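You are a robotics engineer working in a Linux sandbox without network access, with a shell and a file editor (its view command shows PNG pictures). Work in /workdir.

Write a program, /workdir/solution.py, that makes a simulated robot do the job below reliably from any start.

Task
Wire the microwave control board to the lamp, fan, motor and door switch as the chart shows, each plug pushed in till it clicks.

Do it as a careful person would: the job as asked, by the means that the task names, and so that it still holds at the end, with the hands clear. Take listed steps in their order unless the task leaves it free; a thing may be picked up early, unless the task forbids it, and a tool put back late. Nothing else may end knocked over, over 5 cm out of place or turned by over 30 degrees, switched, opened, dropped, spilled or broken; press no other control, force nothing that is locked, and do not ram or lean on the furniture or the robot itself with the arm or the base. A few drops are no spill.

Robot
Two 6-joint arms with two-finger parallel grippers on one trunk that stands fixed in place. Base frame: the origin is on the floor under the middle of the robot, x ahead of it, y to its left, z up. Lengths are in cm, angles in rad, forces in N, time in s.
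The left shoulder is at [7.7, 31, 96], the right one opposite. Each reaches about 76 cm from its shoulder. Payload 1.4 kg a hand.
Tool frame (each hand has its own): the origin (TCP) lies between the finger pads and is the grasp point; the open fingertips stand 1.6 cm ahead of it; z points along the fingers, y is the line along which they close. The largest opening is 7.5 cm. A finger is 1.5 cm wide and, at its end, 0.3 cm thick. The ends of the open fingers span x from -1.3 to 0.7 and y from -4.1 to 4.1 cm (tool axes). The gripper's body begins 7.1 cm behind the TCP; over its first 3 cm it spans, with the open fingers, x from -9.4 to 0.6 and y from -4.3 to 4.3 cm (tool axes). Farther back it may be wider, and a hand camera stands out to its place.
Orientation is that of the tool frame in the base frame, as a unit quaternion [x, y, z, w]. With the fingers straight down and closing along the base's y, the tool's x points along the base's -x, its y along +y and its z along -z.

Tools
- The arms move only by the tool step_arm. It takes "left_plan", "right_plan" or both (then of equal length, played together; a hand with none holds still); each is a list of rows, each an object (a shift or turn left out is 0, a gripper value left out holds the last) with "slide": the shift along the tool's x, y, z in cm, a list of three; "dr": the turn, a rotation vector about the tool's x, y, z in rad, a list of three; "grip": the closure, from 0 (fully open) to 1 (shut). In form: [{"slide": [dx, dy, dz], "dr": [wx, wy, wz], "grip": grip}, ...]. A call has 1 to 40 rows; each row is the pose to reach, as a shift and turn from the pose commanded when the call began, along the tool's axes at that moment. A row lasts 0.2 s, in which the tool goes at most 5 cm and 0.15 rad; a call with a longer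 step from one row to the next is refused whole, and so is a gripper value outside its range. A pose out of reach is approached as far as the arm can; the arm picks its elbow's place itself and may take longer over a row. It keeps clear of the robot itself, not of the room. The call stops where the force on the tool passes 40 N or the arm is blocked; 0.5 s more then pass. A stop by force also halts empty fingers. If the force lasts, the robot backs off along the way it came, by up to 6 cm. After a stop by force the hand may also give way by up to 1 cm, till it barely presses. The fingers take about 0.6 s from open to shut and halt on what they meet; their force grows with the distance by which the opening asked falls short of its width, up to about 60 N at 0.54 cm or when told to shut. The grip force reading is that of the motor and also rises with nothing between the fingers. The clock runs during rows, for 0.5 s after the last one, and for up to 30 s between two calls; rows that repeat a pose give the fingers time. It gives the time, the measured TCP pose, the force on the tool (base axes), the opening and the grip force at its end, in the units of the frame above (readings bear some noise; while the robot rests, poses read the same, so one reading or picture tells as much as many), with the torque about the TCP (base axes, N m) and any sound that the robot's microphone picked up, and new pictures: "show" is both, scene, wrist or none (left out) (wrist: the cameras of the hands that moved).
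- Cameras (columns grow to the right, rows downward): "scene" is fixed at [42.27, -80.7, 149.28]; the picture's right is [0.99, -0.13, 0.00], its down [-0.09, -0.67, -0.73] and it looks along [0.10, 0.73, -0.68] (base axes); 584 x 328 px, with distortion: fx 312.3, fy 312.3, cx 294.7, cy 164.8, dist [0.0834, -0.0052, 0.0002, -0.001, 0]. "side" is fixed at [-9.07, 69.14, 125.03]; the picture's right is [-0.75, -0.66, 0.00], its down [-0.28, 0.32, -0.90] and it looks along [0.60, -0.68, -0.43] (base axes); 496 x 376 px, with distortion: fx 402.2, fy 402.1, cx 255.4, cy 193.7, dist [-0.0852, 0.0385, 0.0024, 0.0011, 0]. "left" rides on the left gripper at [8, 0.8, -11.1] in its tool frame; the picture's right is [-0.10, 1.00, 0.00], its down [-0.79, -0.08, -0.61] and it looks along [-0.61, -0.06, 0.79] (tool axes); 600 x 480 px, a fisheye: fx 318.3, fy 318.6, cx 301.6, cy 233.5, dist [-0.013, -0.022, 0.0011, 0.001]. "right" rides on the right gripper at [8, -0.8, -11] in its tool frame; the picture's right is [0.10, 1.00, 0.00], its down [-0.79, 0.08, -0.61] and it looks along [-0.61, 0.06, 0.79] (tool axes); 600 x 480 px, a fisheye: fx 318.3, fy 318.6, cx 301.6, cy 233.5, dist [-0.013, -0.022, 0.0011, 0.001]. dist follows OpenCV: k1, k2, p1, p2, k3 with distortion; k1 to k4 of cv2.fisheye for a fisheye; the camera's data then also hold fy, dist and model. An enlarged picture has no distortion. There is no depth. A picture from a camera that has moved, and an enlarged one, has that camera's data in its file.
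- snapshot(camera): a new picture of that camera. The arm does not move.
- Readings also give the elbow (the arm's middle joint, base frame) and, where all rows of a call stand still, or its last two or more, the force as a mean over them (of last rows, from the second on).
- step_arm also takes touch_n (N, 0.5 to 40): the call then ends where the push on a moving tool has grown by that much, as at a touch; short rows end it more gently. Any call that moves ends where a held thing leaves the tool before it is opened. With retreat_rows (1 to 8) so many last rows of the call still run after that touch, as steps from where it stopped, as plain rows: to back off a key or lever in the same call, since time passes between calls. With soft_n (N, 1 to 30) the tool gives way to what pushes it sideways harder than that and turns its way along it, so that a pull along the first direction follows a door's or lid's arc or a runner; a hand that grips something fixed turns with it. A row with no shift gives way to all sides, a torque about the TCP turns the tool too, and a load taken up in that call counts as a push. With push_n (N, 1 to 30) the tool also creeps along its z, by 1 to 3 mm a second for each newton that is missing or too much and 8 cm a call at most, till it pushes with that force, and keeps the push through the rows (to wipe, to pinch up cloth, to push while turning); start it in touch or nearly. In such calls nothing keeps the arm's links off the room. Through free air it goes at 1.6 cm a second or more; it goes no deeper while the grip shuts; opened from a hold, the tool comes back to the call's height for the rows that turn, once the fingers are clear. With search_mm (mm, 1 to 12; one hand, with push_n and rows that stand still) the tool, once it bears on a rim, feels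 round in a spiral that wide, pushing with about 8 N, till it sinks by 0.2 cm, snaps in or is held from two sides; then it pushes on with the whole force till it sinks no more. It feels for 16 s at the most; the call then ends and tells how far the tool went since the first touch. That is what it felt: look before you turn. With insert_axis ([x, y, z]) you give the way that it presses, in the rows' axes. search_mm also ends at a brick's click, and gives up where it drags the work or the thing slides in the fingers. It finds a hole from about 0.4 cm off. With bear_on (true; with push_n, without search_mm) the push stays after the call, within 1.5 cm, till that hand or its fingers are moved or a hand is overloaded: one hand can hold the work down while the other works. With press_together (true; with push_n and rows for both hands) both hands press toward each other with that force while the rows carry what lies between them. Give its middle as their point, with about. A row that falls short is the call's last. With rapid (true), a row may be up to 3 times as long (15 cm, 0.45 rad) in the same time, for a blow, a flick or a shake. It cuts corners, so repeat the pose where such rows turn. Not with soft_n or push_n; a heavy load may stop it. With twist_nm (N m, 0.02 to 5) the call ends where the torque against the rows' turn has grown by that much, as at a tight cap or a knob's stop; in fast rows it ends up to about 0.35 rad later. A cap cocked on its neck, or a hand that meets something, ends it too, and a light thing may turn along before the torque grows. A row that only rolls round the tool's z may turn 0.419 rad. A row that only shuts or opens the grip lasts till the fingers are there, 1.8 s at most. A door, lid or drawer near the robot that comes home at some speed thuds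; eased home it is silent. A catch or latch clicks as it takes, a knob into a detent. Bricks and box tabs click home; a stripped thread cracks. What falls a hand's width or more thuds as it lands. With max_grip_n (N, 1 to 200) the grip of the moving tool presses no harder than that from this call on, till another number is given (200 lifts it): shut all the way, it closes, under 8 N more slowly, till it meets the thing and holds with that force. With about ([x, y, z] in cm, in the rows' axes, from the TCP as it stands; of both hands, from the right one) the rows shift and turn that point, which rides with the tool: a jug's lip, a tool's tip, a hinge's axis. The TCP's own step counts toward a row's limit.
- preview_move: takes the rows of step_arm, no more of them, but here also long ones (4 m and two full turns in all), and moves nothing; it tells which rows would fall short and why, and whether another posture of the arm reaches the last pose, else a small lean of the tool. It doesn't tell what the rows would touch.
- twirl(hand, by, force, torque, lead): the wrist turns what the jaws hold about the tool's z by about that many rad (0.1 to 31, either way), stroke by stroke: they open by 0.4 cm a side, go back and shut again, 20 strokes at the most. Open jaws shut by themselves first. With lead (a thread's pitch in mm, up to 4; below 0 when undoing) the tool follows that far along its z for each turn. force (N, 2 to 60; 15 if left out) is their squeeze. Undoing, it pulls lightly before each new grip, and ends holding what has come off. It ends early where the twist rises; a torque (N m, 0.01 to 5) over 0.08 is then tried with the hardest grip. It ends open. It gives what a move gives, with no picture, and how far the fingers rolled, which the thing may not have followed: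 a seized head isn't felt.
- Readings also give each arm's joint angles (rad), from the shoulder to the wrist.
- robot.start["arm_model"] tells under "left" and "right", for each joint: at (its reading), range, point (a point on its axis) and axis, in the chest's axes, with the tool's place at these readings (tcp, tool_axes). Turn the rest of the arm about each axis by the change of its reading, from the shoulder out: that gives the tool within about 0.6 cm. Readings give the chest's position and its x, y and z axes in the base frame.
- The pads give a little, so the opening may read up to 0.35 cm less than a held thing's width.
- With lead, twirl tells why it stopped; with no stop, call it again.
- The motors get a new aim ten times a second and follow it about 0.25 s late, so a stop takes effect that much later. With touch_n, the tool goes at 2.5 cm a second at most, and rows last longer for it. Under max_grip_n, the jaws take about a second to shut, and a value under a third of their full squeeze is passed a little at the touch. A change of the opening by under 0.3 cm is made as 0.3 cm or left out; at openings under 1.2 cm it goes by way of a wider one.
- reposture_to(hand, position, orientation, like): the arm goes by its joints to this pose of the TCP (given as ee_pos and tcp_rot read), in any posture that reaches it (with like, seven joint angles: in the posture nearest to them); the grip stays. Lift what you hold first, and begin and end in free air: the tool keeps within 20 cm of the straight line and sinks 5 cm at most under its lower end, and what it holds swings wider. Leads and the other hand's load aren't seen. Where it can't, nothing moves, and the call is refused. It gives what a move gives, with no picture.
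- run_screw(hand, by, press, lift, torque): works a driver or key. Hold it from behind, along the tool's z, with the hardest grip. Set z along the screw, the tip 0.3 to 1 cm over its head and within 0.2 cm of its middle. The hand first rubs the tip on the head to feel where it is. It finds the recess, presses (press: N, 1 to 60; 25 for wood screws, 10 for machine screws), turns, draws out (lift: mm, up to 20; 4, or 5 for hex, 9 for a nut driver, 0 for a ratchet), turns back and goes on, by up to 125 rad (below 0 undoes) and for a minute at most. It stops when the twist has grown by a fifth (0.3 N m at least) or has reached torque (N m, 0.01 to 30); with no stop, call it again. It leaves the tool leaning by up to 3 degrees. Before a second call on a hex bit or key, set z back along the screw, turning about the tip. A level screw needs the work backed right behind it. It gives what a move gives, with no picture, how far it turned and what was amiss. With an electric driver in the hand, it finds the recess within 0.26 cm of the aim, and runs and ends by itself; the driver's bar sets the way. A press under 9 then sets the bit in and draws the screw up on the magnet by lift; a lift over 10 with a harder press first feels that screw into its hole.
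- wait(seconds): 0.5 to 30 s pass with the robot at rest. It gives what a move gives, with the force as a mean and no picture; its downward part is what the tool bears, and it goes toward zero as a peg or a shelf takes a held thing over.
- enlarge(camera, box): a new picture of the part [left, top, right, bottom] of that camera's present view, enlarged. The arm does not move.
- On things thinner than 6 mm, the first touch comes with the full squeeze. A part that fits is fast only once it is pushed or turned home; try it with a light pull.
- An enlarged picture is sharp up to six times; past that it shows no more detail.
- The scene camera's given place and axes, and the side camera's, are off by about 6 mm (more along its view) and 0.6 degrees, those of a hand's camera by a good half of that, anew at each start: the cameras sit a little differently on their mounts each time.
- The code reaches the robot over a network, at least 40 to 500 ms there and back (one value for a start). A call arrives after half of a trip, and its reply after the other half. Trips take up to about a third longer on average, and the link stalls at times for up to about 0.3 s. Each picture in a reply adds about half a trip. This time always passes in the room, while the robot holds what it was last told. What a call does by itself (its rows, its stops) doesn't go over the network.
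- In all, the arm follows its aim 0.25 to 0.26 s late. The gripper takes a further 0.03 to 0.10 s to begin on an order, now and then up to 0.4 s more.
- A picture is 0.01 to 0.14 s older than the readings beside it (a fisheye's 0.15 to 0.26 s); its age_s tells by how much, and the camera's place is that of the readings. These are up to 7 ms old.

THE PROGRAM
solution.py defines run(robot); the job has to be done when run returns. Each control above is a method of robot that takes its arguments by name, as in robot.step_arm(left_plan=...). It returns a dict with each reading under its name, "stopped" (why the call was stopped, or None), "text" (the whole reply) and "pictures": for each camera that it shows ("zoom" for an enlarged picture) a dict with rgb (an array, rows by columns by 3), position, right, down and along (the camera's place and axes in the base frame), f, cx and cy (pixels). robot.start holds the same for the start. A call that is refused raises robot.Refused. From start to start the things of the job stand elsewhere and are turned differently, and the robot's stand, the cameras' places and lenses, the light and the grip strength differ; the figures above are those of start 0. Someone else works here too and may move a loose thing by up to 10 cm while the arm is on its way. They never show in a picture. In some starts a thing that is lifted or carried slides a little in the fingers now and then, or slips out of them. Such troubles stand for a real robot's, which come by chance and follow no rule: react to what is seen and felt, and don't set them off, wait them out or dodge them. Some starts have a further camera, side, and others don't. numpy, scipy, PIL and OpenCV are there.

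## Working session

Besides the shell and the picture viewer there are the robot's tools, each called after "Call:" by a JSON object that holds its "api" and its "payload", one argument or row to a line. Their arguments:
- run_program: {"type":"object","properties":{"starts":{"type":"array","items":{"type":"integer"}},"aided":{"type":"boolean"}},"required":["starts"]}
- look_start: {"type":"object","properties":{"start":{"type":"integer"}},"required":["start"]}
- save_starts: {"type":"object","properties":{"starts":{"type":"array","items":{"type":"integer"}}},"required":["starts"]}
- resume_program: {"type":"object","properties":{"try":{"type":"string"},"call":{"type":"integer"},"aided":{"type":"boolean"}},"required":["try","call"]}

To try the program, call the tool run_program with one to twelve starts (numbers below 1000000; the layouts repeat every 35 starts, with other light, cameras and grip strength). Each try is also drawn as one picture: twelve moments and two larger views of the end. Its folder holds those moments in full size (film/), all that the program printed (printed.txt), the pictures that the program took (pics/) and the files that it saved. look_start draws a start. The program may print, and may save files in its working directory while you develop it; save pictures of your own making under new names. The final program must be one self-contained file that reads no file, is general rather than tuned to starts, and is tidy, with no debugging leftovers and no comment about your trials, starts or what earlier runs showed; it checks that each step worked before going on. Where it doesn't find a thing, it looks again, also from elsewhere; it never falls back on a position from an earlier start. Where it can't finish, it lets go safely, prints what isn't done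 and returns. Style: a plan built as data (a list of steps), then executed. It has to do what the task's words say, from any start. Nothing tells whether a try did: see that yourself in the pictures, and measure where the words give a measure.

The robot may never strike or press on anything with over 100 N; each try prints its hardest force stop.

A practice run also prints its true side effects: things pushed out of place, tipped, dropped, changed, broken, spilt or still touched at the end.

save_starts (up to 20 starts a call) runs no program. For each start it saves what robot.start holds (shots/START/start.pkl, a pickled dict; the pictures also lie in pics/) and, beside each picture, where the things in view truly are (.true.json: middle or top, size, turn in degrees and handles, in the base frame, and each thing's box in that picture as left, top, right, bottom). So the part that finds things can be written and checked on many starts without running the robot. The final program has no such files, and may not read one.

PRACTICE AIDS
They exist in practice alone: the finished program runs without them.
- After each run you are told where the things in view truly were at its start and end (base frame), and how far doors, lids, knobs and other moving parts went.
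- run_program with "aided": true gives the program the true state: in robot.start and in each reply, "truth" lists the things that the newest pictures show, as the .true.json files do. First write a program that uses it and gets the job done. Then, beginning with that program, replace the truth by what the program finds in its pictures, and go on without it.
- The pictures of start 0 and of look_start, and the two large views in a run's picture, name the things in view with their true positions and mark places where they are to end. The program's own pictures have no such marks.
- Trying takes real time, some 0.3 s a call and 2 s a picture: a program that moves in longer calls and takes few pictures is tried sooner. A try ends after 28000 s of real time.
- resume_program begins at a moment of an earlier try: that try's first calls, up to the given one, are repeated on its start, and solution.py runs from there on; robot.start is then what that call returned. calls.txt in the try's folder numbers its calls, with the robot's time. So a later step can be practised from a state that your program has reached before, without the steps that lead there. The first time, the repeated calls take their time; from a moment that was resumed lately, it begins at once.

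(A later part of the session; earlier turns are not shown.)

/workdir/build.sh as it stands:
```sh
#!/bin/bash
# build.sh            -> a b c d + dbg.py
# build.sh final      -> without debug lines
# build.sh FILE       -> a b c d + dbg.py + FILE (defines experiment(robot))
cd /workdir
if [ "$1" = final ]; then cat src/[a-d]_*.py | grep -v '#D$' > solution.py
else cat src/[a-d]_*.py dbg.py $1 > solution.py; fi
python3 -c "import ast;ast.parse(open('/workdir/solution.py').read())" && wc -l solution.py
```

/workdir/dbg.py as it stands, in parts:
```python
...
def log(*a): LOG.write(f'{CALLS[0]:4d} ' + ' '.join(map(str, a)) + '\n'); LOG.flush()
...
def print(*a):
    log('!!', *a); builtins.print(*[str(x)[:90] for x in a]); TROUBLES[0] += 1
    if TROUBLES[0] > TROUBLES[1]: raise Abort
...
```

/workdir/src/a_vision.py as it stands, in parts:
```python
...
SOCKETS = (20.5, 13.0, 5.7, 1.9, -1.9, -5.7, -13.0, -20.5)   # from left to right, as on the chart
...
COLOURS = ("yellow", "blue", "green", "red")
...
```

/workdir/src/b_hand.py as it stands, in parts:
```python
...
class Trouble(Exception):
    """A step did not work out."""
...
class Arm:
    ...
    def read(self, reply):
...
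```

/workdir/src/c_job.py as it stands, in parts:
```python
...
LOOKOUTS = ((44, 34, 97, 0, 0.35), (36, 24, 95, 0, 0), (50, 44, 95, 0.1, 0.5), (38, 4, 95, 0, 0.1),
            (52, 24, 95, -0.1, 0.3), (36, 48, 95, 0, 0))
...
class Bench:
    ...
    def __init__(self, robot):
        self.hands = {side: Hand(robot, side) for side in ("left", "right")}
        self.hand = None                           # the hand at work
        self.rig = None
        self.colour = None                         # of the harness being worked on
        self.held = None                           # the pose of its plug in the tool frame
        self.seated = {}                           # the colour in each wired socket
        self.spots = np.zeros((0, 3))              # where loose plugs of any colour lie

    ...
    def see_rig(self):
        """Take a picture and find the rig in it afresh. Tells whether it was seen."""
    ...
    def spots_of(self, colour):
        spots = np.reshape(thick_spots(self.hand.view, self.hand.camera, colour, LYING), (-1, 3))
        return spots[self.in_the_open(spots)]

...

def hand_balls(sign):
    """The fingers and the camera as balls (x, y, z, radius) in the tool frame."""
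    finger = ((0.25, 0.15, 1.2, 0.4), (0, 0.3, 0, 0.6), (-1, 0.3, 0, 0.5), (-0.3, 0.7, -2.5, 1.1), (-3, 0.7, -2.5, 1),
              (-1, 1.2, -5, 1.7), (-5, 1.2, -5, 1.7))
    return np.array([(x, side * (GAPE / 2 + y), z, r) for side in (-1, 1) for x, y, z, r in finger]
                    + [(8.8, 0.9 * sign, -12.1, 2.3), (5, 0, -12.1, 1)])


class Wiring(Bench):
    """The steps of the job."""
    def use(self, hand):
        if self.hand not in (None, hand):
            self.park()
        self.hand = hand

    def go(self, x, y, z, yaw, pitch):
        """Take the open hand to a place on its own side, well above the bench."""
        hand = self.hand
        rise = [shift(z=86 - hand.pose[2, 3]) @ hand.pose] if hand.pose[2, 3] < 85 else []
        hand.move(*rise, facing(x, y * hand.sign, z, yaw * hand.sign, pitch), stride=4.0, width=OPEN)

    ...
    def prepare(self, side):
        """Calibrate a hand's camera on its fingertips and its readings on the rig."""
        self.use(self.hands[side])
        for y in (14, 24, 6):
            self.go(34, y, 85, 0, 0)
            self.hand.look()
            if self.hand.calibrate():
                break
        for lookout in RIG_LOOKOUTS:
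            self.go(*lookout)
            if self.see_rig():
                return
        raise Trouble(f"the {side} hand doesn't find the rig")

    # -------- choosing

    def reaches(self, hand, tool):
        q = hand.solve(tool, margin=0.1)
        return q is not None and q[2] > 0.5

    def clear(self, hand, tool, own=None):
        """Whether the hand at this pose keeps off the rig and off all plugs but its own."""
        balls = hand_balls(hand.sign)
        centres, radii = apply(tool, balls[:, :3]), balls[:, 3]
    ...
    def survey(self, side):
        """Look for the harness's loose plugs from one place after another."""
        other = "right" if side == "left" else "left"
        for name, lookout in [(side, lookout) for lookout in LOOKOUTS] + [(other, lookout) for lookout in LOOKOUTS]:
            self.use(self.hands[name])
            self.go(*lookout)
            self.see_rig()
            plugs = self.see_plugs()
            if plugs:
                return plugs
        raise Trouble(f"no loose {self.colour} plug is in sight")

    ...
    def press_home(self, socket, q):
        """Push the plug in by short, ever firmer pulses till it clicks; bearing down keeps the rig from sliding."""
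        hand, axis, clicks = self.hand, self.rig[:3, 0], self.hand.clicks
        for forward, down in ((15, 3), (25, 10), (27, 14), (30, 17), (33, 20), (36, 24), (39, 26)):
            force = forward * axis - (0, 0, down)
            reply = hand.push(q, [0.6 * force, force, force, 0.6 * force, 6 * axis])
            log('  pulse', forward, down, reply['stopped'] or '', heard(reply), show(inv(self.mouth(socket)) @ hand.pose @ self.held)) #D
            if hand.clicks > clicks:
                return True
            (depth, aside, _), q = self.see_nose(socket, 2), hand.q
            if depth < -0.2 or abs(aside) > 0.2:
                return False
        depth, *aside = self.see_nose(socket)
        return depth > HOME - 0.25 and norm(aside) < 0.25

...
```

```bash
cd /workdir; grep -v ' lag \|  down \|  spot \|   rig ' runs/020_start0/log.txt | cut -c1-190
```

```text
   3 left mount [  7.99   0.78 -11.09] [  8.06   1.18 -11.59]
   5 ==== connect ('yellow', 0, 'left') 7 cpu 2 12:41:09
   9  take left [ 52.3   24.78 -21.5 ] 0.44 ready
  19   held [-0.04 -0.01 -0.02  0.6   1.1  -0.  ] 1.4 0.95
  23   nose None [-5.1   0.02  2.57 -0.7   0.4   0.2 ] -5.1 0.85 0.96 held [-0.05 -0.01  1.3 ] rig [ 50.43  -3.97 -11.8 ] TRUE [51.8 -3.4 -8. ] [-5.05 -0.02  2.54]
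  26   nose None [-1.67 -0.35 -0.14  0.2   0.5   0.  ] -1.67 0.84 0.95 held [-0.03 -0.03  1.2 ] rig [ 50.66  -3.54 -11.8 ] TRUE [51.8 -3.4 -8. ] [-1.57 -0.34 -0.16]
  32   nose None [-0.44 -0.05 -0.12 -0.1   0.3  -0.5 ] -0.44 0.83 0.97 held [-0.07  0.    1.3 ] rig [ 50.69  -3.46 -11.5 ] TRUE [51.8 -3.4 -8. ] [-0.4  -0.08 -0.16]
  34  peck [0. 0.] 1 [-0.14 -0.06  0.03]
  36   nose 0 [ 0.   -0.02  0.   -0.2  -0.1  -0.  ] -0.05 0.77 0.97 held [-0.08  0.01  1.4 ] rig [ 50.69  -3.44 -11.5 ] TRUE [51.8 -3.4 -8. ] [-0.   -0.02  0.04]
  37   pulse 15 3   [ 0.57  0.09  0.18 -0.1  -1.3   0.2 ]
  38   nose 2 [ 0.46 -0.11  0.   -0.5  -0.6  -0.5 ] 0.09 0.73 0.97 held [-0.02 -0.03  1.2 ] rig [ 51.1   -3.26 -10.9 ] TRUE [52.1 -3.4 -9. ] [-0.16 -0.12  0.24]
  39   pulse 25 10   [ 0.68 -0.09  0.11 -0.4  -0.9  -0.6 ]
  40   nose 2 [ 0.62 -0.15  0.   -0.3  -0.2  -0.9 ] 0.13 0.61 0.99 held [-0.03 -0.02  1.1 ] rig [ 51.23  -3.2  -10.7 ] TRUE [52.2 -3.4 -9. ] [-0.14 -0.22  0.34]
  41   pulse 27 14   [ 1.15 -0.01 -0.37  0.   -0.6  -0.6 ]
  42   nose 2 [0.47 0.06 0.   0.6  3.8  0.2 ] 0.08 0.65 0.79 held [-0.49  0.27  5.  ] rig [ 51.5  -3.2 -10.5] TRUE [52.2 -3.4 -9. ] [ 0.43 -0.03 -0.06]
  43   pulse 30 17  heard: snap [0.87 0.13 0.   0.8  3.6  0.  ]
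  44   nose 2 [ 0.83  0.02 -0.    0.2   0.2  -1.  ] 0.87 0.63 0.77 held [-0.06 -0.01  1.3 ] rig [ 52.04  -3.25 -10.3 ] TRUE [52.3 -3.4 -9. ] [ 0.73  0.02 -0.06]
  47 ==== connect ('yellow', 3, 'left') 60 cpu 4 12:42:52
  50  take left [ 54.09  29.25 -15.  ] 0.44 ready
  60   held [-0.05 -0.02 -0.03  0.3   0.9  -0.  ] 1.4 1.0
  64   nose None [-6.39 -0.15  2.39  0.4  -0.4  -0.1 ] -6.39 0.86 0.87 held [-0.06 -0.02  1.  ] rig [ 52.14  -4.   -13.  ] TRUE [52.3 -3.4 -9. ] [-6.43 -0.13  2.44]
  67   nose None [-1.72 -0.38 -0.14  0.3   0.3  -0.5 ] -1.72 0.86 0.92 held [-0.07 -0.02  1.1 ] rig [ 52.37  -3.55 -12.8 ] TRUE [52.3 -3.4 -9. ] [-1.73 -0.4  -0.16]
  72   nose None [-0.42 -0.15 -0.03  0.1  -0.1  -0.3 ] -0.42 0.87 0.97 held [-0.1 -0.   1.3] rig [ 52.4   -3.44 -12.7 ] TRUE [52.3 -3.4 -9. ] [-0.46 -0.09 -0.06]
  77  peck [0. 0.] 4 [-0.16  0.04  0.02]
  79   nose 0 [ 0.    0.02 -0.02 -0.    0.2  -0.1 ] -0.05 0.89 0.97 held [-0.08 -0.01  1.5 ] rig [ 52.43  -3.4  -12.6 ] TRUE [52.3 -3.4 -9. ] [-0.08  0.07  0.04]
  80   pulse 15 3   [ 0.16  0.07  0.01 -0.1   0.    0.1 ]
  81   nose 2 [ 0.06  0.04  0.   -0.1   0.2   0.  ] 0.02 0.89 0.97 held [-0.11  0.01  1.6 ] rig [ 52.5   -3.38 -12.6 ] TRUE [52.3 -3.4 -9. ] [0.02 0.08 0.04]
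  82   pulse 25 10  heard: snap [ 0.82  0.04 -0.01 -0.9  -0.8   0.4 ]
  83   nose 2 [ 0.73  0.02  0.   -0.9  -1.5   0.6 ] 0.82 0.9 0.77 held [-0.05 -0.03  1.  ] rig [ 52.66  -3.38 -12.4 ] TRUE [52.3 -3.4 -9. ] [ 0.74 -0.01  0.04]
  87 END {0: 'yellow', 3: 'yellow'} 113 cpu 6 12:44:41
```

```bash
cd /workdir; python3 - <<'E'
s=open('src/c_job.py').read()
s=s.replace('''        for forward, down in ((15, 3), (25, 10), (27, 14), (30, 17), (33, 20), (36, 24), (39, 26)):
            force = forward * axis - (0, 0, down)
''','''        for forward in (12, 25, 28, 31, 34, 37, 40):
            down = forward * (0.35 + abs(SOCKETS[socket]) / 70)
            force = forward * axis - (0, 0, down)
''').replace("log('  pulse', forward, down,","log('  pulse', forward, round(down),")
s=s.replace('''            if self.see_rig():
                return
        raise Trouble(f"the {side} hand doesn't find the rig")
''','''            if self.see_rig():
                return
        raise Trouble(f"the {side} hand doesn't find the rig")

    def look_over(self, side):
        """Note how far ahead the harnesses lie on that side."""
        self.use(self.hands[side])
        self.go(*LOOKOUTS[0])
        self.see_rig()
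        for colour in COLOURS:
            for x, y, _ in self.spots_of(colour)[:2]:
                self.found.setdefault(colour, (x, side if y * self.hand.sign > 0 else other_side(side)))
''')
s=s.replace('''        self.spots = np.zeros((0, 3)) ''','''        self.found = {}                            # how far ahead and on which side each harness lay at first
        self.spots = np.zeros((0, 3)) ''')
s=s.replace('''        other = "right" if side == "left" else "left"
        for name, lookout in [(side, lookout) for lookout in LOOKOUTS] + [(other, lookout) for lookout in LOOKOUTS]:
''','''        for name, lookout in [(name, lookout) for name in (side, other_side(side)) for lookout in LOOKOUTS]:
''')
s=s.replace('''def hand_balls(sign):''','''def other_side(side):
    return "right" if side == "left" else "left"


def hand_balls(sign):''')
open('src/c_job.py','w').write(s)
E
cat > src/d_plan.py <<'E'


# ---------------------------------------------------------------- the plan

# Each harness on the chart, with the socket of its part and its socket on the board.
CHART = dict(yellow=(0, 3), blue=(1, 4), red=(6, 2), green=(7, 5))
SURVEY = [(name, dict(side=side)) for side in ("right", "left") for name in ("prepare", "look_over")]


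def wiring_plan(job):
    """The steps that wire the board. The side whose hand has the longer way goes first, while the bench in front
    of the rig is free, and on each side the nearer harness."""
    first = "right" if job.rig[1, 3] > 0 else "left"
    found = {colour: job.found.get(colour, (99, "left" if CHART[colour][0] < 4 else "right")) for colour in CHART}
    order = sorted(CHART, key=lambda colour: (found[colour][1] != first, found[colour][0]))
    return [("connect", dict(colour=colour, socket=socket, side=found[colour][1]))
            for colour in order for socket in CHART[colour]] + [("park", {})]


def execute(job, steps):
    for name, arguments in steps:
        try:
            getattr(job, name)(**arguments)
        except Trouble as trouble:
            print("not done:", trouble)


def run(robot):
    job = Wiring(robot)
    execute(job, SURVEY)
    execute(job, wiring_plan(job))
E
./build.sh
```

```text
1179 solution.py
```

Call:
{"api": "run_program", "payload": {
  "starts": [14,28,5],
  "aided": true
}}

```text
start 14: the program ran to its end; ended at 236 s after 176 calls; force stops 0; side effects: hn green lead b is still touched; picture: runs/021_start14/film.png
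truly, at the start (base frame, cm): yellow harness lead middle [59.5, 20.9, 74.2]; yellow harness plug middle [68.6, 26.7, 74.6], turned -70.0 degrees; yellow harness plug middle [70.2, 22.2, 74.6], turned -70.0 degrees; blue harness lead middle [35.7, 45.9, 74.2]; blue harness plug middle [45.4, 41.4, 74.6], turned -128.0 degrees; blue harness plug middle [42.5, 37.6, 74.6], turned -128.0 degrees; red harness lead middle [41.2, -31.6, 74.4]; red harness plug middle [51.5, -28.6, 74.6], turned -87.0 degrees; red harness plug middle [51.8, -33.4, 74.6], turned -86.0 degrees; green harness lead middle [47.2, -27.8, 74.2]; green harness plug middle [57.5, -24.5, 74.6], turned -85.0 degrees; green harness plug middle [57.8, -29.3, 74.6], turned -85.0 degrees; test rig middle [54.8, 2.1, 77.7], turned -83.0 degrees
truly, at the end (base frame, cm): yellow harness lead middle [59.5, 20.6, 74.2]; yellow harness plug middle [68.1, 26.6, 74.6], turned -64.0 degrees; yellow harness plug middle [70.2, 22.2, 74.6], turned -70.0 degrees; blue harness lead middle [35.7, 45.9, 74.2]; blue harness plug middle [45.4, 41.4, 74.6], turned -128.0 degrees; blue harness plug middle [42.5, 37.6, 74.6], turned -128.0 degrees; red harness lead middle [37.0, -4.4, 75.8]; red harness plug middle [39.4, -18.8, 75.7], turned -141.0 degrees; red harness plug middle [46.4, 5.7, 77.7], turned -86.0 degrees; green harness lead middle [41.7, -23.5, 75.5]; green harness plug middle [54.9, -23.9, 74.7], turned 109.0 degrees; green harness plug middle [45.5, -17.4, 76.4], turned 164.0 degrees; test rig middle [53.3, 0.4, 77.7], turned -87.0 degrees; wiring chart middle [76.7, -5.9, 87.3], turned -88.0 degrees
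green plug: the right arm can't reach there; trying again
not done: the right arm can't reach there
green plug: the right arm can't reach there; trying again
not done: the right arm can't reach there
aborted
seated [2, 6] calls 176

start 28: the program ran to its end; ended at 543 s after 461 calls; force stops 0; side effects: none; picture: runs/021_start28/film.png
truly, at the start (base frame, cm): yellow harness lead middle [34.4, 43.9, 74.2]; yellow harness plug middle [45.2, 44.3, 74.6], turned -101.0 degrees; yellow harness plug middle [44.2, 39.5, 74.6], turned -101.0 degrees; blue harness lead middle [56.1, 44.0, 74.2]; blue harness plug middle [62.6, 52.6, 74.6], turned -51.0 degrees; blue harness plug middle [65.7, 48.9, 74.6], turned -51.0 degrees; red harness lead middle [36.7, -23.4, 74.2]; red harness plug middle [46.7, -27.3, 74.6], turned -124.0 degrees; red harness plug middle [44.0, -31.3, 74.6], turned -124.0 degrees; green harness lead middle [37.3, -13.9, 74.2]; green harness plug middle [47.2, -18.0, 74.6], turned -125.0 degrees; green harness plug middle [44.4, -21.9, 74.6], turned -125.0 degrees; test rig middle [56.4, 13.1, 77.6], turned -83.0 degrees
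truly, at the end (base frame, cm): yellow harness lead middle [40.8, 22.6, 76.1]; yellow harness plug middle [49.5, 14.2, 77.5], turned -83.0 degrees; yellow harness plug middle [47.6, 32.7, 77.6], turned -82.0 degrees; blue harness lead middle [56.1, 44.0, 74.2]; blue harness plug middle [62.6, 52.6, 74.6], turned -51.0 degrees; blue harness plug middle [65.7, 48.9, 74.6], turned -51.0 degrees; red harness lead middle [42.7, 7.8, 76.1]; red harness plug middle [51.5, -0.5, 77.6], turned -86.0 degrees; red harness plug middle [49.3, 18.0, 77.6], turned -81.0 degrees; green harness lead middle [43.2, -1.6, 76.0]; green harness plug middle [52.4, -8.0, 77.6], turned -84.0 degrees; green harness plug middle [50.6, 6.6, 77.6], turned -83.0 degrees; test rig middle [56.5, 13.1, 77.6], turned -83.0 degrees; wiring chart middle [77.7, 4.1, 87.3], turned -94.0 degrees
red plug: the plug is not well between the fingers; trying again
yellow plug: the plug doesn't go in; trying again
yellow plug: the lead isn't where it was; trying again
yellow plug: the lead isn't where it was; trying again
aborted
seated [0, 2, 5, 6, 7] calls 461

start 5: the program ran to its end; ended at 391 s after 282 calls; force stops 0; side effects: none; picture: runs/021_start5/film.png
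truly, at the start (base frame, cm): yellow harness lead middle [45.0, 40.9, 74.2]; yellow harness plug middle [55.8, 40.7, 74.6], turned -104.0 degrees; yellow harness plug middle [54.6, 36.0, 74.6], turned -104.0 degrees; blue harness lead middle [65.1, 42.9, 74.2]; blue harness plug middle [75.1, 47.1, 74.6], turned -80.0 degrees; blue harness plug middle [75.9, 42.3, 74.6], turned -80.0 degrees; red harness lead middle [61.4, -31.6, 74.2]; red harness plug middle [72.0, -33.5, 74.6], turned -113.0 degrees; red harness plug middle [70.1, -37.9, 74.6], turned -113.0 degrees; green harness lead middle [50.3, -18.8, 74.2]; green harness plug middle [61.1, -19.7, 74.6], turned -108.0 degrees; green harness plug middle [59.6, -24.3, 74.6], turned -108.0 degrees
truly, at the end (base frame, cm): yellow harness lead middle [45.0, 40.9, 74.2]; yellow harness plug middle [55.8, 40.7, 74.6], turned -104.0 degrees; yellow harness plug middle [54.6, 36.0, 74.6], turned -104.0 degrees; blue harness lead middle [65.1, 42.9, 74.2]; blue harness plug middle [75.1, 47.1, 74.6], turned -80.0 degrees; blue harness plug middle [75.9, 42.3, 74.6], turned -80.0 degrees; red harness lead middle [50.3, -15.3, 75.2]; red harness plug middle [63.8, -25.6, 74.7], turned 59.0 degrees; red harness plug middle [52.3, -4.5, 77.6], turned -89.0 degrees; green harness lead middle [47.4, -9.2, 76.2]; green harness plug middle [52.5, -12.0, 77.6], turned -90.0 degrees; green harness plug middle [49.7, 2.8, 74.9], turned -28.0 degrees
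red plug: the right arm can't reach there; trying again
red plug: the right arm can't reach there; trying again
red plug: the right arm can't reach there; trying again
red plug: the right arm can't reach there; trying again
aborted
seated [5, 6, 7] calls 282
```

```bash
cd /workdir; cat > lg.sh <<'E'
#!/bin/bash
# lg.sh RUN : short log
for d in /workdir/runs/$1*; do echo "## $d"; grep '====\|!!\|\*\*\| take \| drag\|pinched\|END\|no rig\|Error\|  lay' $d/log.txt | cut -c1-150 | sed "s/'colour': //;s/'socket': //;s/'side': //"; echo "pecks $(grep -c ' peck' $d/log.txt) pulses $(grep -c ' pulse' $d/log.txt) snaps $(grep ' pulse.*snap' $d/log.txt | awk '{printf $3" "}')"; done
E
chmod +x lg.sh; ./lg.sh 021
```

```text
## /workdir/runs/021_start14
  15 ==== connect {'red', 6, 'right'} 23 cpu 3 12:46:37
  20  take right [ 52.14 -28.65   3.  ] 0.44 ready
  59 ==== connect {'red', 2, 'right'} 79 cpu 5 12:48:43
  62  take right [ 52.35 -33.59 -31.1 ] 0.44 ready
 117 ==== connect {'green', 7, 'right'} 156 cpu 7 12:51:13
 122   drag right [ 46.67 -12.74  19.3 ] 0.3 to [ 45.84 -18.     5.9 ] 6.8
 131   pinched 1.29 [-0.21 -0.3  -0.41  0.4   0.1  -1.  ] [-3.12 -0.72  9.63]
 132 **  step_arm None heard: pop
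 132   dragged 1.29 [-0.18  0.23  0.18 -0.5  -0.6  -0.1 ] [ 3.76  1.3  -2.23]
 140  take right [ 46.51 -17.96  -4.  ] 0.44 to move
 157 !! green plug: the right arm can't reach there; trying again
 157 !! not done: the right arm can't reach there
 157 ==== connect {'green', 5, 'right'} 211 cpu 10 12:53:06
 161  take right [ 46.64 -17.39  -2.6 ] 0.44 to move
 176 !! green plug: the right arm can't reach there; trying again
 176 !! not done: the right arm can't reach there
 176 END {6: 'red', 2: 'red'} 235 cpu 11 12:53:43
pecks 4 pulses 4 snaps 25 25 
## /workdir/runs/021_start28
  15 ==== connect {'red', 6, 'right'} 21 cpu 2 12:46:38
  20  take right [ 47.24 -27.19 -34.8 ] 0.44 ready
  78 ==== connect {'red', 2, 'right'} 91 cpu 4 12:49:01
  81  take right [ 44.58 -30.85 -77.1 ] 0.44 to move
  93 !! red plug: the plug is not well between the fingers; trying again
 100  take left [43.28 -9.05 -2.1 ] 0.44 ready
 137 ==== connect {'green', 7, 'right'} 169 cpu 7 12:51:16
 142  take right [ 47.91 -17.89 -37.1 ] 0.44 ready
 181 ==== connect {'green', 5, 'right'} 219 cpu 9 12:53:02
 184  take right [ 45.09 -21.97 -37.3 ] 0.52 ready
 239 ==== connect {'yellow', 0, 'left'} 283 cpu 11 12:55:39
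 244  take left [ 44.63  39.24 -10.1 ] 0.44 ready
 290 ==== connect {'yellow', 3, 'left'} 338 cpu 14 12:57:37
 293  take left [45.53 44.05  8.1 ] 0.44 ready
 431 !! yellow plug: the plug doesn't go in; trying again
 443   drag left [ 46.64  10.39 -35.9 ] 0.3 to [44.63 18.    7.6 ] 5.6
 447 !! yellow plug: the lead isn't where it was; trying again
 458   drag left [ 46.71  10.22 -34.7 ] 0.3 to [44.48 16.    7.6 ] 5.5
 461 !! yellow plug: the lead isn't where it was; trying again
 461 END {6: 'red', 2: 'red', 7: 'green', 5: 'green', 0: 'yellow'} 543 cpu 22 13:04:22
pecks 19 pulses 23 snaps 31 25 34 25 28 
## /workdir/runs/021_start5
  15 ==== connect {'green', 7, 'right'} 26 cpu 3 12:46:40
  20  take right [ 62.06 -20.18 -18.8 ] 0.44 ready
  78 ==== connect {'green', 5, 'right'} 112 cpu 6 12:49:11
  81  take right [ 60.44 -24.65 -37.2 ] 0.44 ready
 189 ==== connect {'red', 6, 'right'} 262 cpu 12 12:54:40
 193  take right [ 70.87 -39.17 -24.7 ] 0.68 ready
 270 ==== connect {'red', 2, 'right'} 371 cpu 16 12:58:29
 273  take right [ 64.86 -26.43 -32.2 ] 0.44 to move
 273 !! red plug: the right arm can't reach there; trying again
 276  take right [ 64.9  -26.43 -32.1 ] 0.44 to move
 276 !! red plug: the right arm can't reach there; trying again
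 279  take right [ 64.79 -26.39 -31.9 ] 0.44 to move
 279 !! red plug: the right arm can't reach there; trying again
 282  take right [ 64.88 -26.16 -31.8 ] 0.44 to move
 282 !! red plug: the right arm can't reach there; trying again
 282 END {7: 'green', 5: 'green', 6: 'red'} 389 cpu 25 12:58:59
pecks 15 pulses 20 snaps 28 28 
```

```bash
cd /workdir; cat > ins.sh <<'E'
#!/bin/bash
# ins.sh DIR FROM TO : compact insertion log
awk -v a=$2 -v b=$3 '$1>=a && $1<=b' /workdir/runs/$1/log.txt | grep -v ' lag \|   rig ' | sed -E 's/ +/ /g; s/\[ /[/g; s/ \]/]/g; s/rig \[[^]]*\] //; s/\. / /g; s/\.\]/]/g' | cut -c1-170
E
chmod +x ins.sh; ./ins.sh 021_start14 36 140
```

```text
 38 nose None [-1.08 -0.16 -0.33 -0.9 -3.7 -0.4] -1.08 0.75 0.9 held [0.47 -0.15 -2.7] TRUE [54.8 2.1 7] [-1.45 -0.13 -0.06]
 46 nose None [-0.87 0.26 0.3 0 3.7 0.6] -0.87 0.83 0.95 held [0.11 0.06 1] TRUE [54.8 2.1 7] [-0.99 0.32 0.34]
 50 peck [0 0] 3 [-0.14 -0 0.05]
 52 nose 0 [0 -0.01 0.04 0.5 -0 0.4] -0.0 0.68 1.0 held [0.07 0.09 1.2] TRUE [54.8 2.1 7] [-0.22 0.02 0.14]
 53 pulse 12 6 [0.28 -0.12 -0.04 0.5 -0.4 0.1]
 54 nose 2 [0.16 -0.09 0 0.3 0.7 0.4] 0.11 0.7 0.99 held [-0.01 0.13 2] TRUE [54.8 2.1 7] [-0.02 -0 0.04]
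 55 pulse 25 13 heard: snap [0.83 -0.04 0.01 0.9 -0.3 0.2]
 56 nose 2 [0.78 -0.04 -0 0.5 0.2 -0.1] 0.86 0.69 0.93 held [0.06 0.07 2.3] TRUE [54.8 2.1 7] [0.69 0.01 0.04]
 59 ==== connect {'colour': 'red', 'socket': 2, 'side': 'right'} 79 cpu 5 12:48:43
 62 spot [52.07 -33.49 74.66] 0.98 [52.26 -33.59 74.79 -0.5 0.8 -31.1]
 62 take right [52.35 -33.59 -31.1] 0.44 ready
 65 down 4 [52.07 -33.37 -31.3] miss [-0.46 0.01 -3.99 -0.1 0.2 -0.4] 0.99 0
 67 down 1.2 [52.03 -33.34 -31.3] miss [-0.08 0 -1.21 0.1 -0.1 -0.5] 0.99 0
 69 down 0 [52 -33.32 -31.3] miss [-0.03 0.03 -0.07 -0 0.1 -0.4] 0.99 0
 72 held [-0.03 0.01 -0.04 -0.2 0.6 -0.7] 1.38 0.93
 76 nose None [-3.83 -0.59 2.17 -1.8 1 -0.1] -3.83 0.81 0.91 held [-0.1 -0.01 1.1] TRUE [54.8 2.1 7] [-3.83 -0.5 2.34]
 79 nose None [-1.14 0.04 -0.41 0.2 -12 0.3] -1.14 0.83 0.72 held [0.37 -0.32 -10.7] TRUE [54.8 2.1 7] [-1.55 0.02 0.04]
 87 nose None [-0.47 0.02 0.48 0.5 11.2 0.1] -0.47 0.78 0.99 held [-0.03 -0.04 0.5] TRUE [54.8 2.1 7] [-0.89 -0.36 -0.26]
 93 peck [0 0] 4 [-0.11 0.03 0.13]
 95 nose 0 [-0 -0.1 0.27 0.4 -0.4 0.2] 0.06 0.88 0.98 held [-0.03 -0.05 0.5] TRUE [54.8 2.1 7] [0.06 0.03 0.44]
 99 peck [0.04 -0.09] 1 [-0.32 0 -0.1]
 101 nose 0 [0 -0.27 -0.01 -0.7 -0.2 -0] 0.08 0.88 1.0 held [-0.03 -0.05 0.5] TRUE [54.8 2.1 7] [0.04 -0.17 0.14]
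 108 peck [0.15 -0.07] 4 [-0.24 0.11 -0.06]
 110 nose 0 [-0 -0.02 -0.02 0.8 0.4 -0.1] -0.04 0.88 0.99 held [-0.03 -0.05 0.7] TRUE [54.8 2.1 7] [-0.04 0.04 0.14]
 111 pulse 12 5 [0.27 -0.06 -0.04 0.9 0.5 -0.4]
 112 nose 2 [0.12 -0.06 -0 0.7 1.3 -0.1] 0.14 0.86 0.99 held [-0.07 -0.03 1.4] TRUE [54.8 2.1 7] [0.16 0.01 0.14]
 113 pulse 25 11 heard: snap [0.82 0.01 0.02 2 1.1 -0.3]
 114 nose 2 [0.78 -0.02 0 2 -0.1 -0.7] 0.85 0.9 0.78 held [-0 -0.07 0.4] TRUE [54.8 2.1 6] [0.77 -0.08 0.14]
 117 ==== connect {'colour': 'green', 'socket': 7, 'side': 'right'} 156 cpu 7 12:51:13
 120 spot [50.89 -17.24 74.66] 0.82 [50.96 -18.05 75.02 76.2 -52.1 -50]
 121 spot [57.21 -23.88 74.66] 0.99 [57.27 -24.05 74.9 88.3 -15.5 -17.7]
 122 drag right [46.67 -12.74 19.3] 0.3 to [45.84 -18 5.9] 6.8
 126 lead 3.5 [46.5 -12.68 19.3]
 129 lead 1.2 [46.56 -12.69 19.3]
 131 pinched 1.29 [-0.21 -0.3 -0.41 0.4 0.1 -1] [-3.12 -0.72 9.63]
 132 ** step_arm None heard: pop
 132 dragged 1.29 [-0.18 0.23 0.18 -0.5 -0.6 -0.1] [3.76 1.3 -2.23]
 139 spot [46.13 -18.01 74.66] 0.96 [46.48 -18 74.72 88.6 -4 -2.3]
 140 spot [55.32 -24.11 74.66] 0.89 [55.39 -24.15 74.98 85.5 -3.1 -2.6]
 140 take right [46.51 -17.96 -4] 0.44 to move
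```

View /workdir/runs/021_start14/film.png

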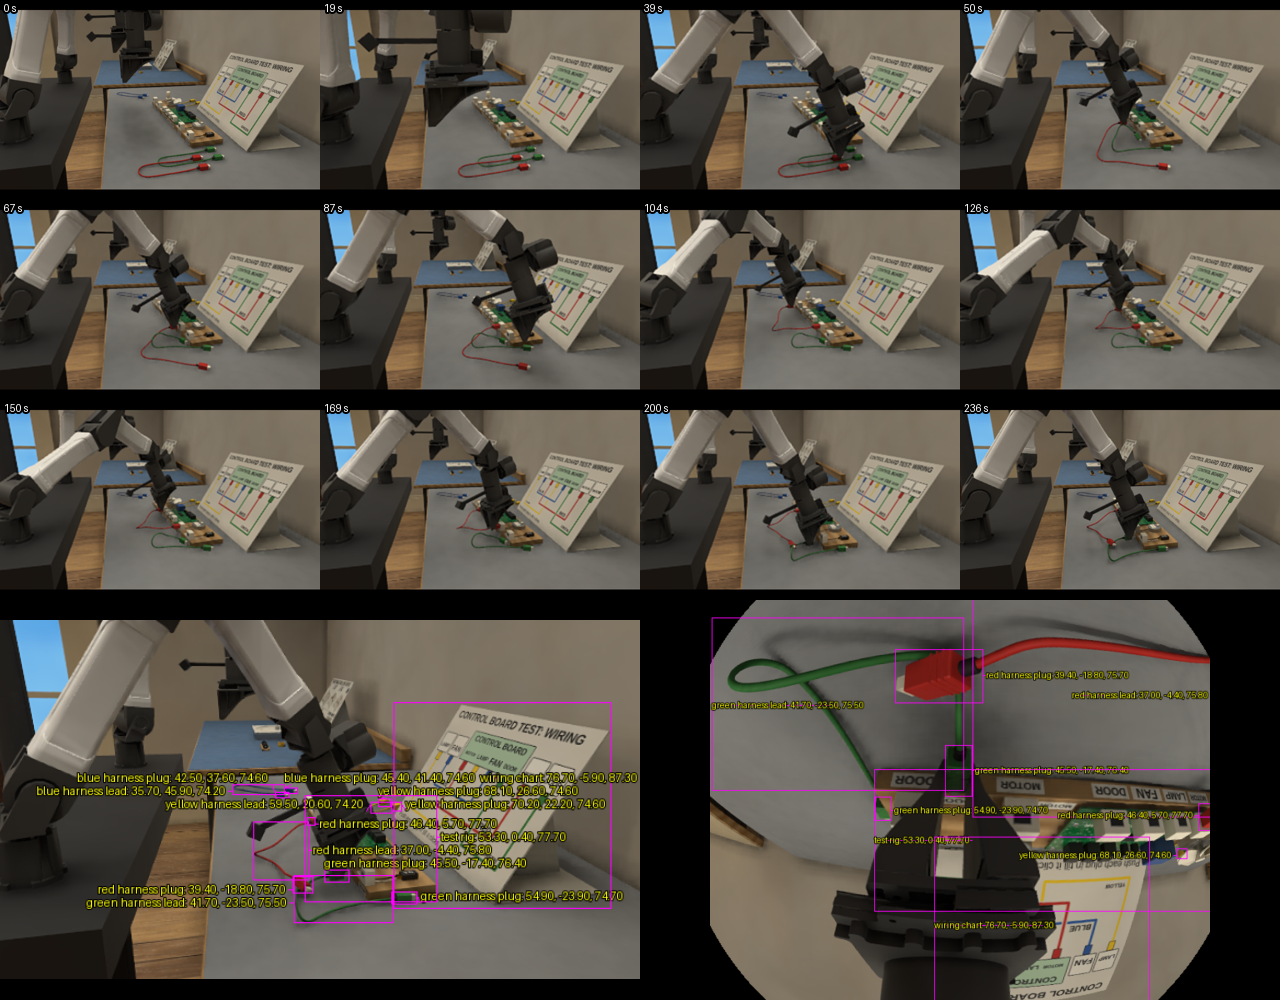

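```bash
cd /workdir && ./ins.sh 021_start28 20 100 | cut -c1-130; echo; ./ins.sh 021_start28 300 400 | grep -v down | cut -c1-130
```

```text
 20 spot [43.96 -30.82 74.66] 0.94 [44.32 -31.23 75 -0.8 0 -35]
 20 take right [47.24 -27.19 -34.8] 0.44 ready
 23 down 4 [46.95 -27.24 -35] miss [-0.04 -0.19 -3.64 -0.1 -0.1 -0.1] 0.98 0
 25 down 1.2 [46.91 -27.23 -34.8] miss [0.22 0.07 -1.06 -0.1 -0.2 -0] 0.99 0
 29 down 0 [46.92 -27.22 -34.6] miss [0.05 -0.01 0.09 0.9 0.8 -0] 1.0 2
 32 held [0.07 0.02 0.06 2 0.1 -0.6] 1.4 0.91
 36 nose None [-3.75 -0.41 2.36 -0.9 -0.3 -0.3] -3.75 0.82 0.8 held [0.11 0.05 -0.4] TRUE [56.4 13.1 7] [-3.89 -0.33 2.34]
 39 nose None [-1.7 0.13 0.05 -0.3 -5.3 0.3] -1.7 0.82 0.61 held [0.05 0.18 -5.7] TRUE [56.4 13.1 7] [-1.81 0.22 -0.06]
 42 nose None [-0.56 -0.04 -0.12 -0 5.4 0.5] -0.56 0.8 1.0 held [0.1 0.05 -0.3] TRUE [56.4 13.1 7] [-0.73 -0.02 -0.06]
 48 peck [0 0] 4 [-0.18 0.05 0.07]
 50 nose 0 [-0 -0.16 0.01 -0.2 0.5 -0] 0.1 0.78 1.0 held [0.06 0.07 0.1] TRUE [56.4 13.1 7] [-0.13 -0.09 0.04]
 58 peck [0.06 0.01] 4 [-0.22 0.19 0.1]
 60 nose 0 [0 -0.15 0.27 -0.1 -0.7 -0] 0.1 0.77 0.96 held [0.06 0.07 -0.1] TRUE [56.4 13.1 7] [-0.03 -0.1 0.24]
 65 peck [0.12 -0.08] 2 [-0.21 0.1 -0.03]
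 67 nose 0 [-0 0.01 -0.02 0 0.4 -0.4] 0.06 0.75 0.99 held [0.05 0.08 0.2] TRUE [56.4 13.1 7] [-0.12 0.01 0.04]
 68 pulse 12 6 [0.25 -0.11 0.01 0.2 0 -0.6]
 69 nose 2 [0.17 -0.07 -0 0.3 0.8 -0.1] 0.21 0.62 0.99 held [0.04 0.08 0.6] TRUE [56.4 13.1 7] [0.08 -0.01 0.04]
 70 pulse 25 13 [0.29 -0.04 -0.01 1 1 -0.2]
 71 nose 2 [0 -0.04 -0 0.8 1.9 -0.3] 0.28 0.74 0.95 held [0.04 0.06 1.3] TRUE [56.4 13.1 7] [0.09 0.08 0.04]
 72 pulse 28 15 [0.01 -0.03 0.02 1.1 2.1 -0.4]
 73 nose 2 [0.22 -0.02 0 1.1 1.8 -0.6] 0.31 0.66 0.9 held [0.06 0.05 1.3] TRUE [56.4 13.1 7] [0.09 0.08 0.04]
 74 pulse 31 17 heard: snap [0.81 0.05 0.01 2.1 1.7 -0.6]
 75 nose 2 [0.86 0 -0 1.9 -0 -1.1] 0.95 0.59 0.76 held [0.12 0.04 -0.7] TRUE [56.4 13.1 7] [0.69 0.01 0.04]
 78 ==== connect {'colour': 'red', 'socket': 2, 'side': 'right'} 91 cpu 4 12:49:01
 81 spot [44.51 -30.35 74.66] 0.99 [44.52 -30.87 74.81 -2.9 -0.4 -77.1]
 81 take right [44.58 -30.85 -77.1] 0.44 to move
 84 down 4 [44.24 -30.91 -76.3] miss [0.15 -0.3 -3.78 0.2 -0.2 0.9] 0.99 0
 86 down 1.2 [44.19 -31.01 -76.6] miss [0.04 -0.01 -1.16 0.2 -0.1 -0.4] 0.99 0
 88 down 0 [44.22 -30.99 -76.4] miss [0.03 0.09 0.08 0.2 -0.2 0] 1.0 0
 91 held [0.07 0.02 0.11 0.8 -0.3 0.4] 1.4 0.79
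 93 !! red plug: the plug is not well between the fingers; trying again
 100 spot [42.87 -9.07 74.66] 0.93 [43.44 -8.67 74.22 0.6 -2.4 -2.1]
 100 take left [43.28 -9.05 -2.1] 0.44 ready

 308 held [0.09 -0.03 0.08 -1.2 0.7 -0] 1.4 0.86
 312 nose None [-4.4 -0.64 2.39 0.8 0.6 0] -4.4 0.85 0.91 held [0.03 0.12 1.1] TRUE [56.5 13.1 7] [-4.4 -0.56 2.54]
 315 nose None [-1.61 0.06 -0.13 0.3 -0 0.1] -1.61 0.84 0.8 held [0.11 0.07 0.6] TRUE [56.5 13.1 7] [-1.7 0.11 0.04]
 321 nose None [-0.48 0.14 0.03 0.6 0.2 -0.1] -0.48 0.75 0.99 held [0.05 0.11 0.8] TRUE [56.5 13.1 7] [-0.49 0.17 0.04]
 327 peck [0 0] 4 [-0.33 -0.04 -0.13]
 329 nose 0 [-0 -0.15 -0.01 0 -0 -0.3] 0.02 0.89 0.99 held [0.04 0.12 1.1] TRUE [56.5 13.1 7] [-0.01 -0.09 0.04]
 335 peck [0.06 0.02] 3 [-0.2 0.03 0.08]
 337 nose 0 [0 0.04 0.16 -0.7 -0.8 0] 0.05 0.89 0.99 held [0.07 0.09 0.9] TRUE [56.5 13.1 7] [-0.09 0.12 0.24]
 343 peck [0.04 -0.03] 3 [-0.18 0 -0.03]
 345 nose 0 [-0 0.03 -0.05 -0.2 -0.5 -0.1] -0.02 0.89 0.99 held [0.07 0.1 1] TRUE [56.5 13.1 7] [-0.09 0.12 0.04]
 346 pulse 12 5 [0.19 0.06 -0.07 -0.4 -0.8 0.1]
 347 nose 2 [0.01 0.1 0 -0.1 -0.8 0.1] 0.09 0.89 0.99 held [0.07 0.09 1.1] TRUE [56.5 13.1 7] [0.01 0.11 0.04]
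 348 pulse 25 9 [0.36 0.02 -0 -1 -1.3 0.3]
 349 nose 2 [0.19 0.01 0 -0.8 0.1 0.3] 0.5 0.89 0.75 held [0.13 0.01 2.5] TRUE [56.5 13.1 7] [0.31 0.07 0.04]
 350 pulse 28 11 [0.27 -0.03 0.01 -1.5 0.3 0.6]
 351 nose 2 [0.41 0 0 -1.8 -2 0.7] 0.57 0.88 0.79 held [0.09 0.08 0.5] TRUE [56.5 13.1 7] [0.51 0.04 0.04]
 352 pulse 31 12 [0.44 -0 -0 -2.1 -1.9 0.6]
 353 nose 2 [0.43 0.01 -0 -2.1 -2.1 0.6] 0.57 0.89 0.79 held [0.08 0.09 0.4] TRUE [56.5 13.1 7] [0.51 0.04 0.04]
 354 pulse 34 13 [0.43 -0 0.01 -2.5 -1.8 0.7]
 355 nose 2 [0.45 0.01 0 -2.4 -2 0.7] 0.59 0.89 0.79 held [0.09 0.08 0.3] TRUE [56.5 13.1 7] [0.51 0.04 0.04]
 356 pulse 37 14 [0.5 -0.01 0.03 -2.8 -1.9 0.7]
 357 nose 2 [0.47 0 -0 -2.6 -1.9 0.6] 0.59 0.89 0.76 held [0.08 0.09 0.4] TRUE [56.5 13.1 7] [0.51 0.04 0.04]
 358 pulse 40 15 [0.48 -0 0.01 -3.1 -1.3 0.6]
 359 nose 2 [0.51 0 -0 -2.7 -1.4 0.6] 0.62 0.9 0.76 held [0.08 0.09 0.4] TRUE [56.5 13.1 7] [0.51 0.04 0.04]
 361 nose None [0.02 0.13 0.32 -1.5 4.4 2.6] 0.02 0.83 0.8 held [-0.51 0.46 5.5] TRUE [56.5 13.1 7] [0.51 0.04 0.04]
 367 peck [0.03 0.01] 3 [-0.24 0.02 -0.02]
 369 nose 0 [-0 0.12 0.13 -0.2 -5.2 -1.3] 0.54 0.88 0.77 held [0.02 0.12 1.6] TRUE [56.5 13.1 7] [0.51 0.04 -0.06]
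 377 peck [-0.01 -0.03] 4 [-0.17 0.04 0.25]
 379 nose 0 [0 0.12 0.29 0.7 2.5 1.4] 0.13 0.89 0.72 held [-0.38 0.36 4.8] TRUE [56.5 13.1 7] [0.51 0.04 0.04]
 387 peck [-0.06 -0.13] 4 [-0.27 -0.1 0.01]
 389 nose 0 [-0 0.11 0.16 -0.6 -4.1 -1.1] 0.52 0.89 0.77 held [0.02 0.13 1.4] TRUE [56.5 13.1 7] [0.51 0.04 -0.06]
 397 peck [-0.11 -0.18] 4 [-0.18 0.04 0.26]
 399 nose 0 [-0 0.13 0.29 1.2 3.3 1.8] -0.01 0.89 0.81 held [-0.47 0.42 5.5] TRUE [56.5 13.1 7] [0.51 0.04 0.04]
```

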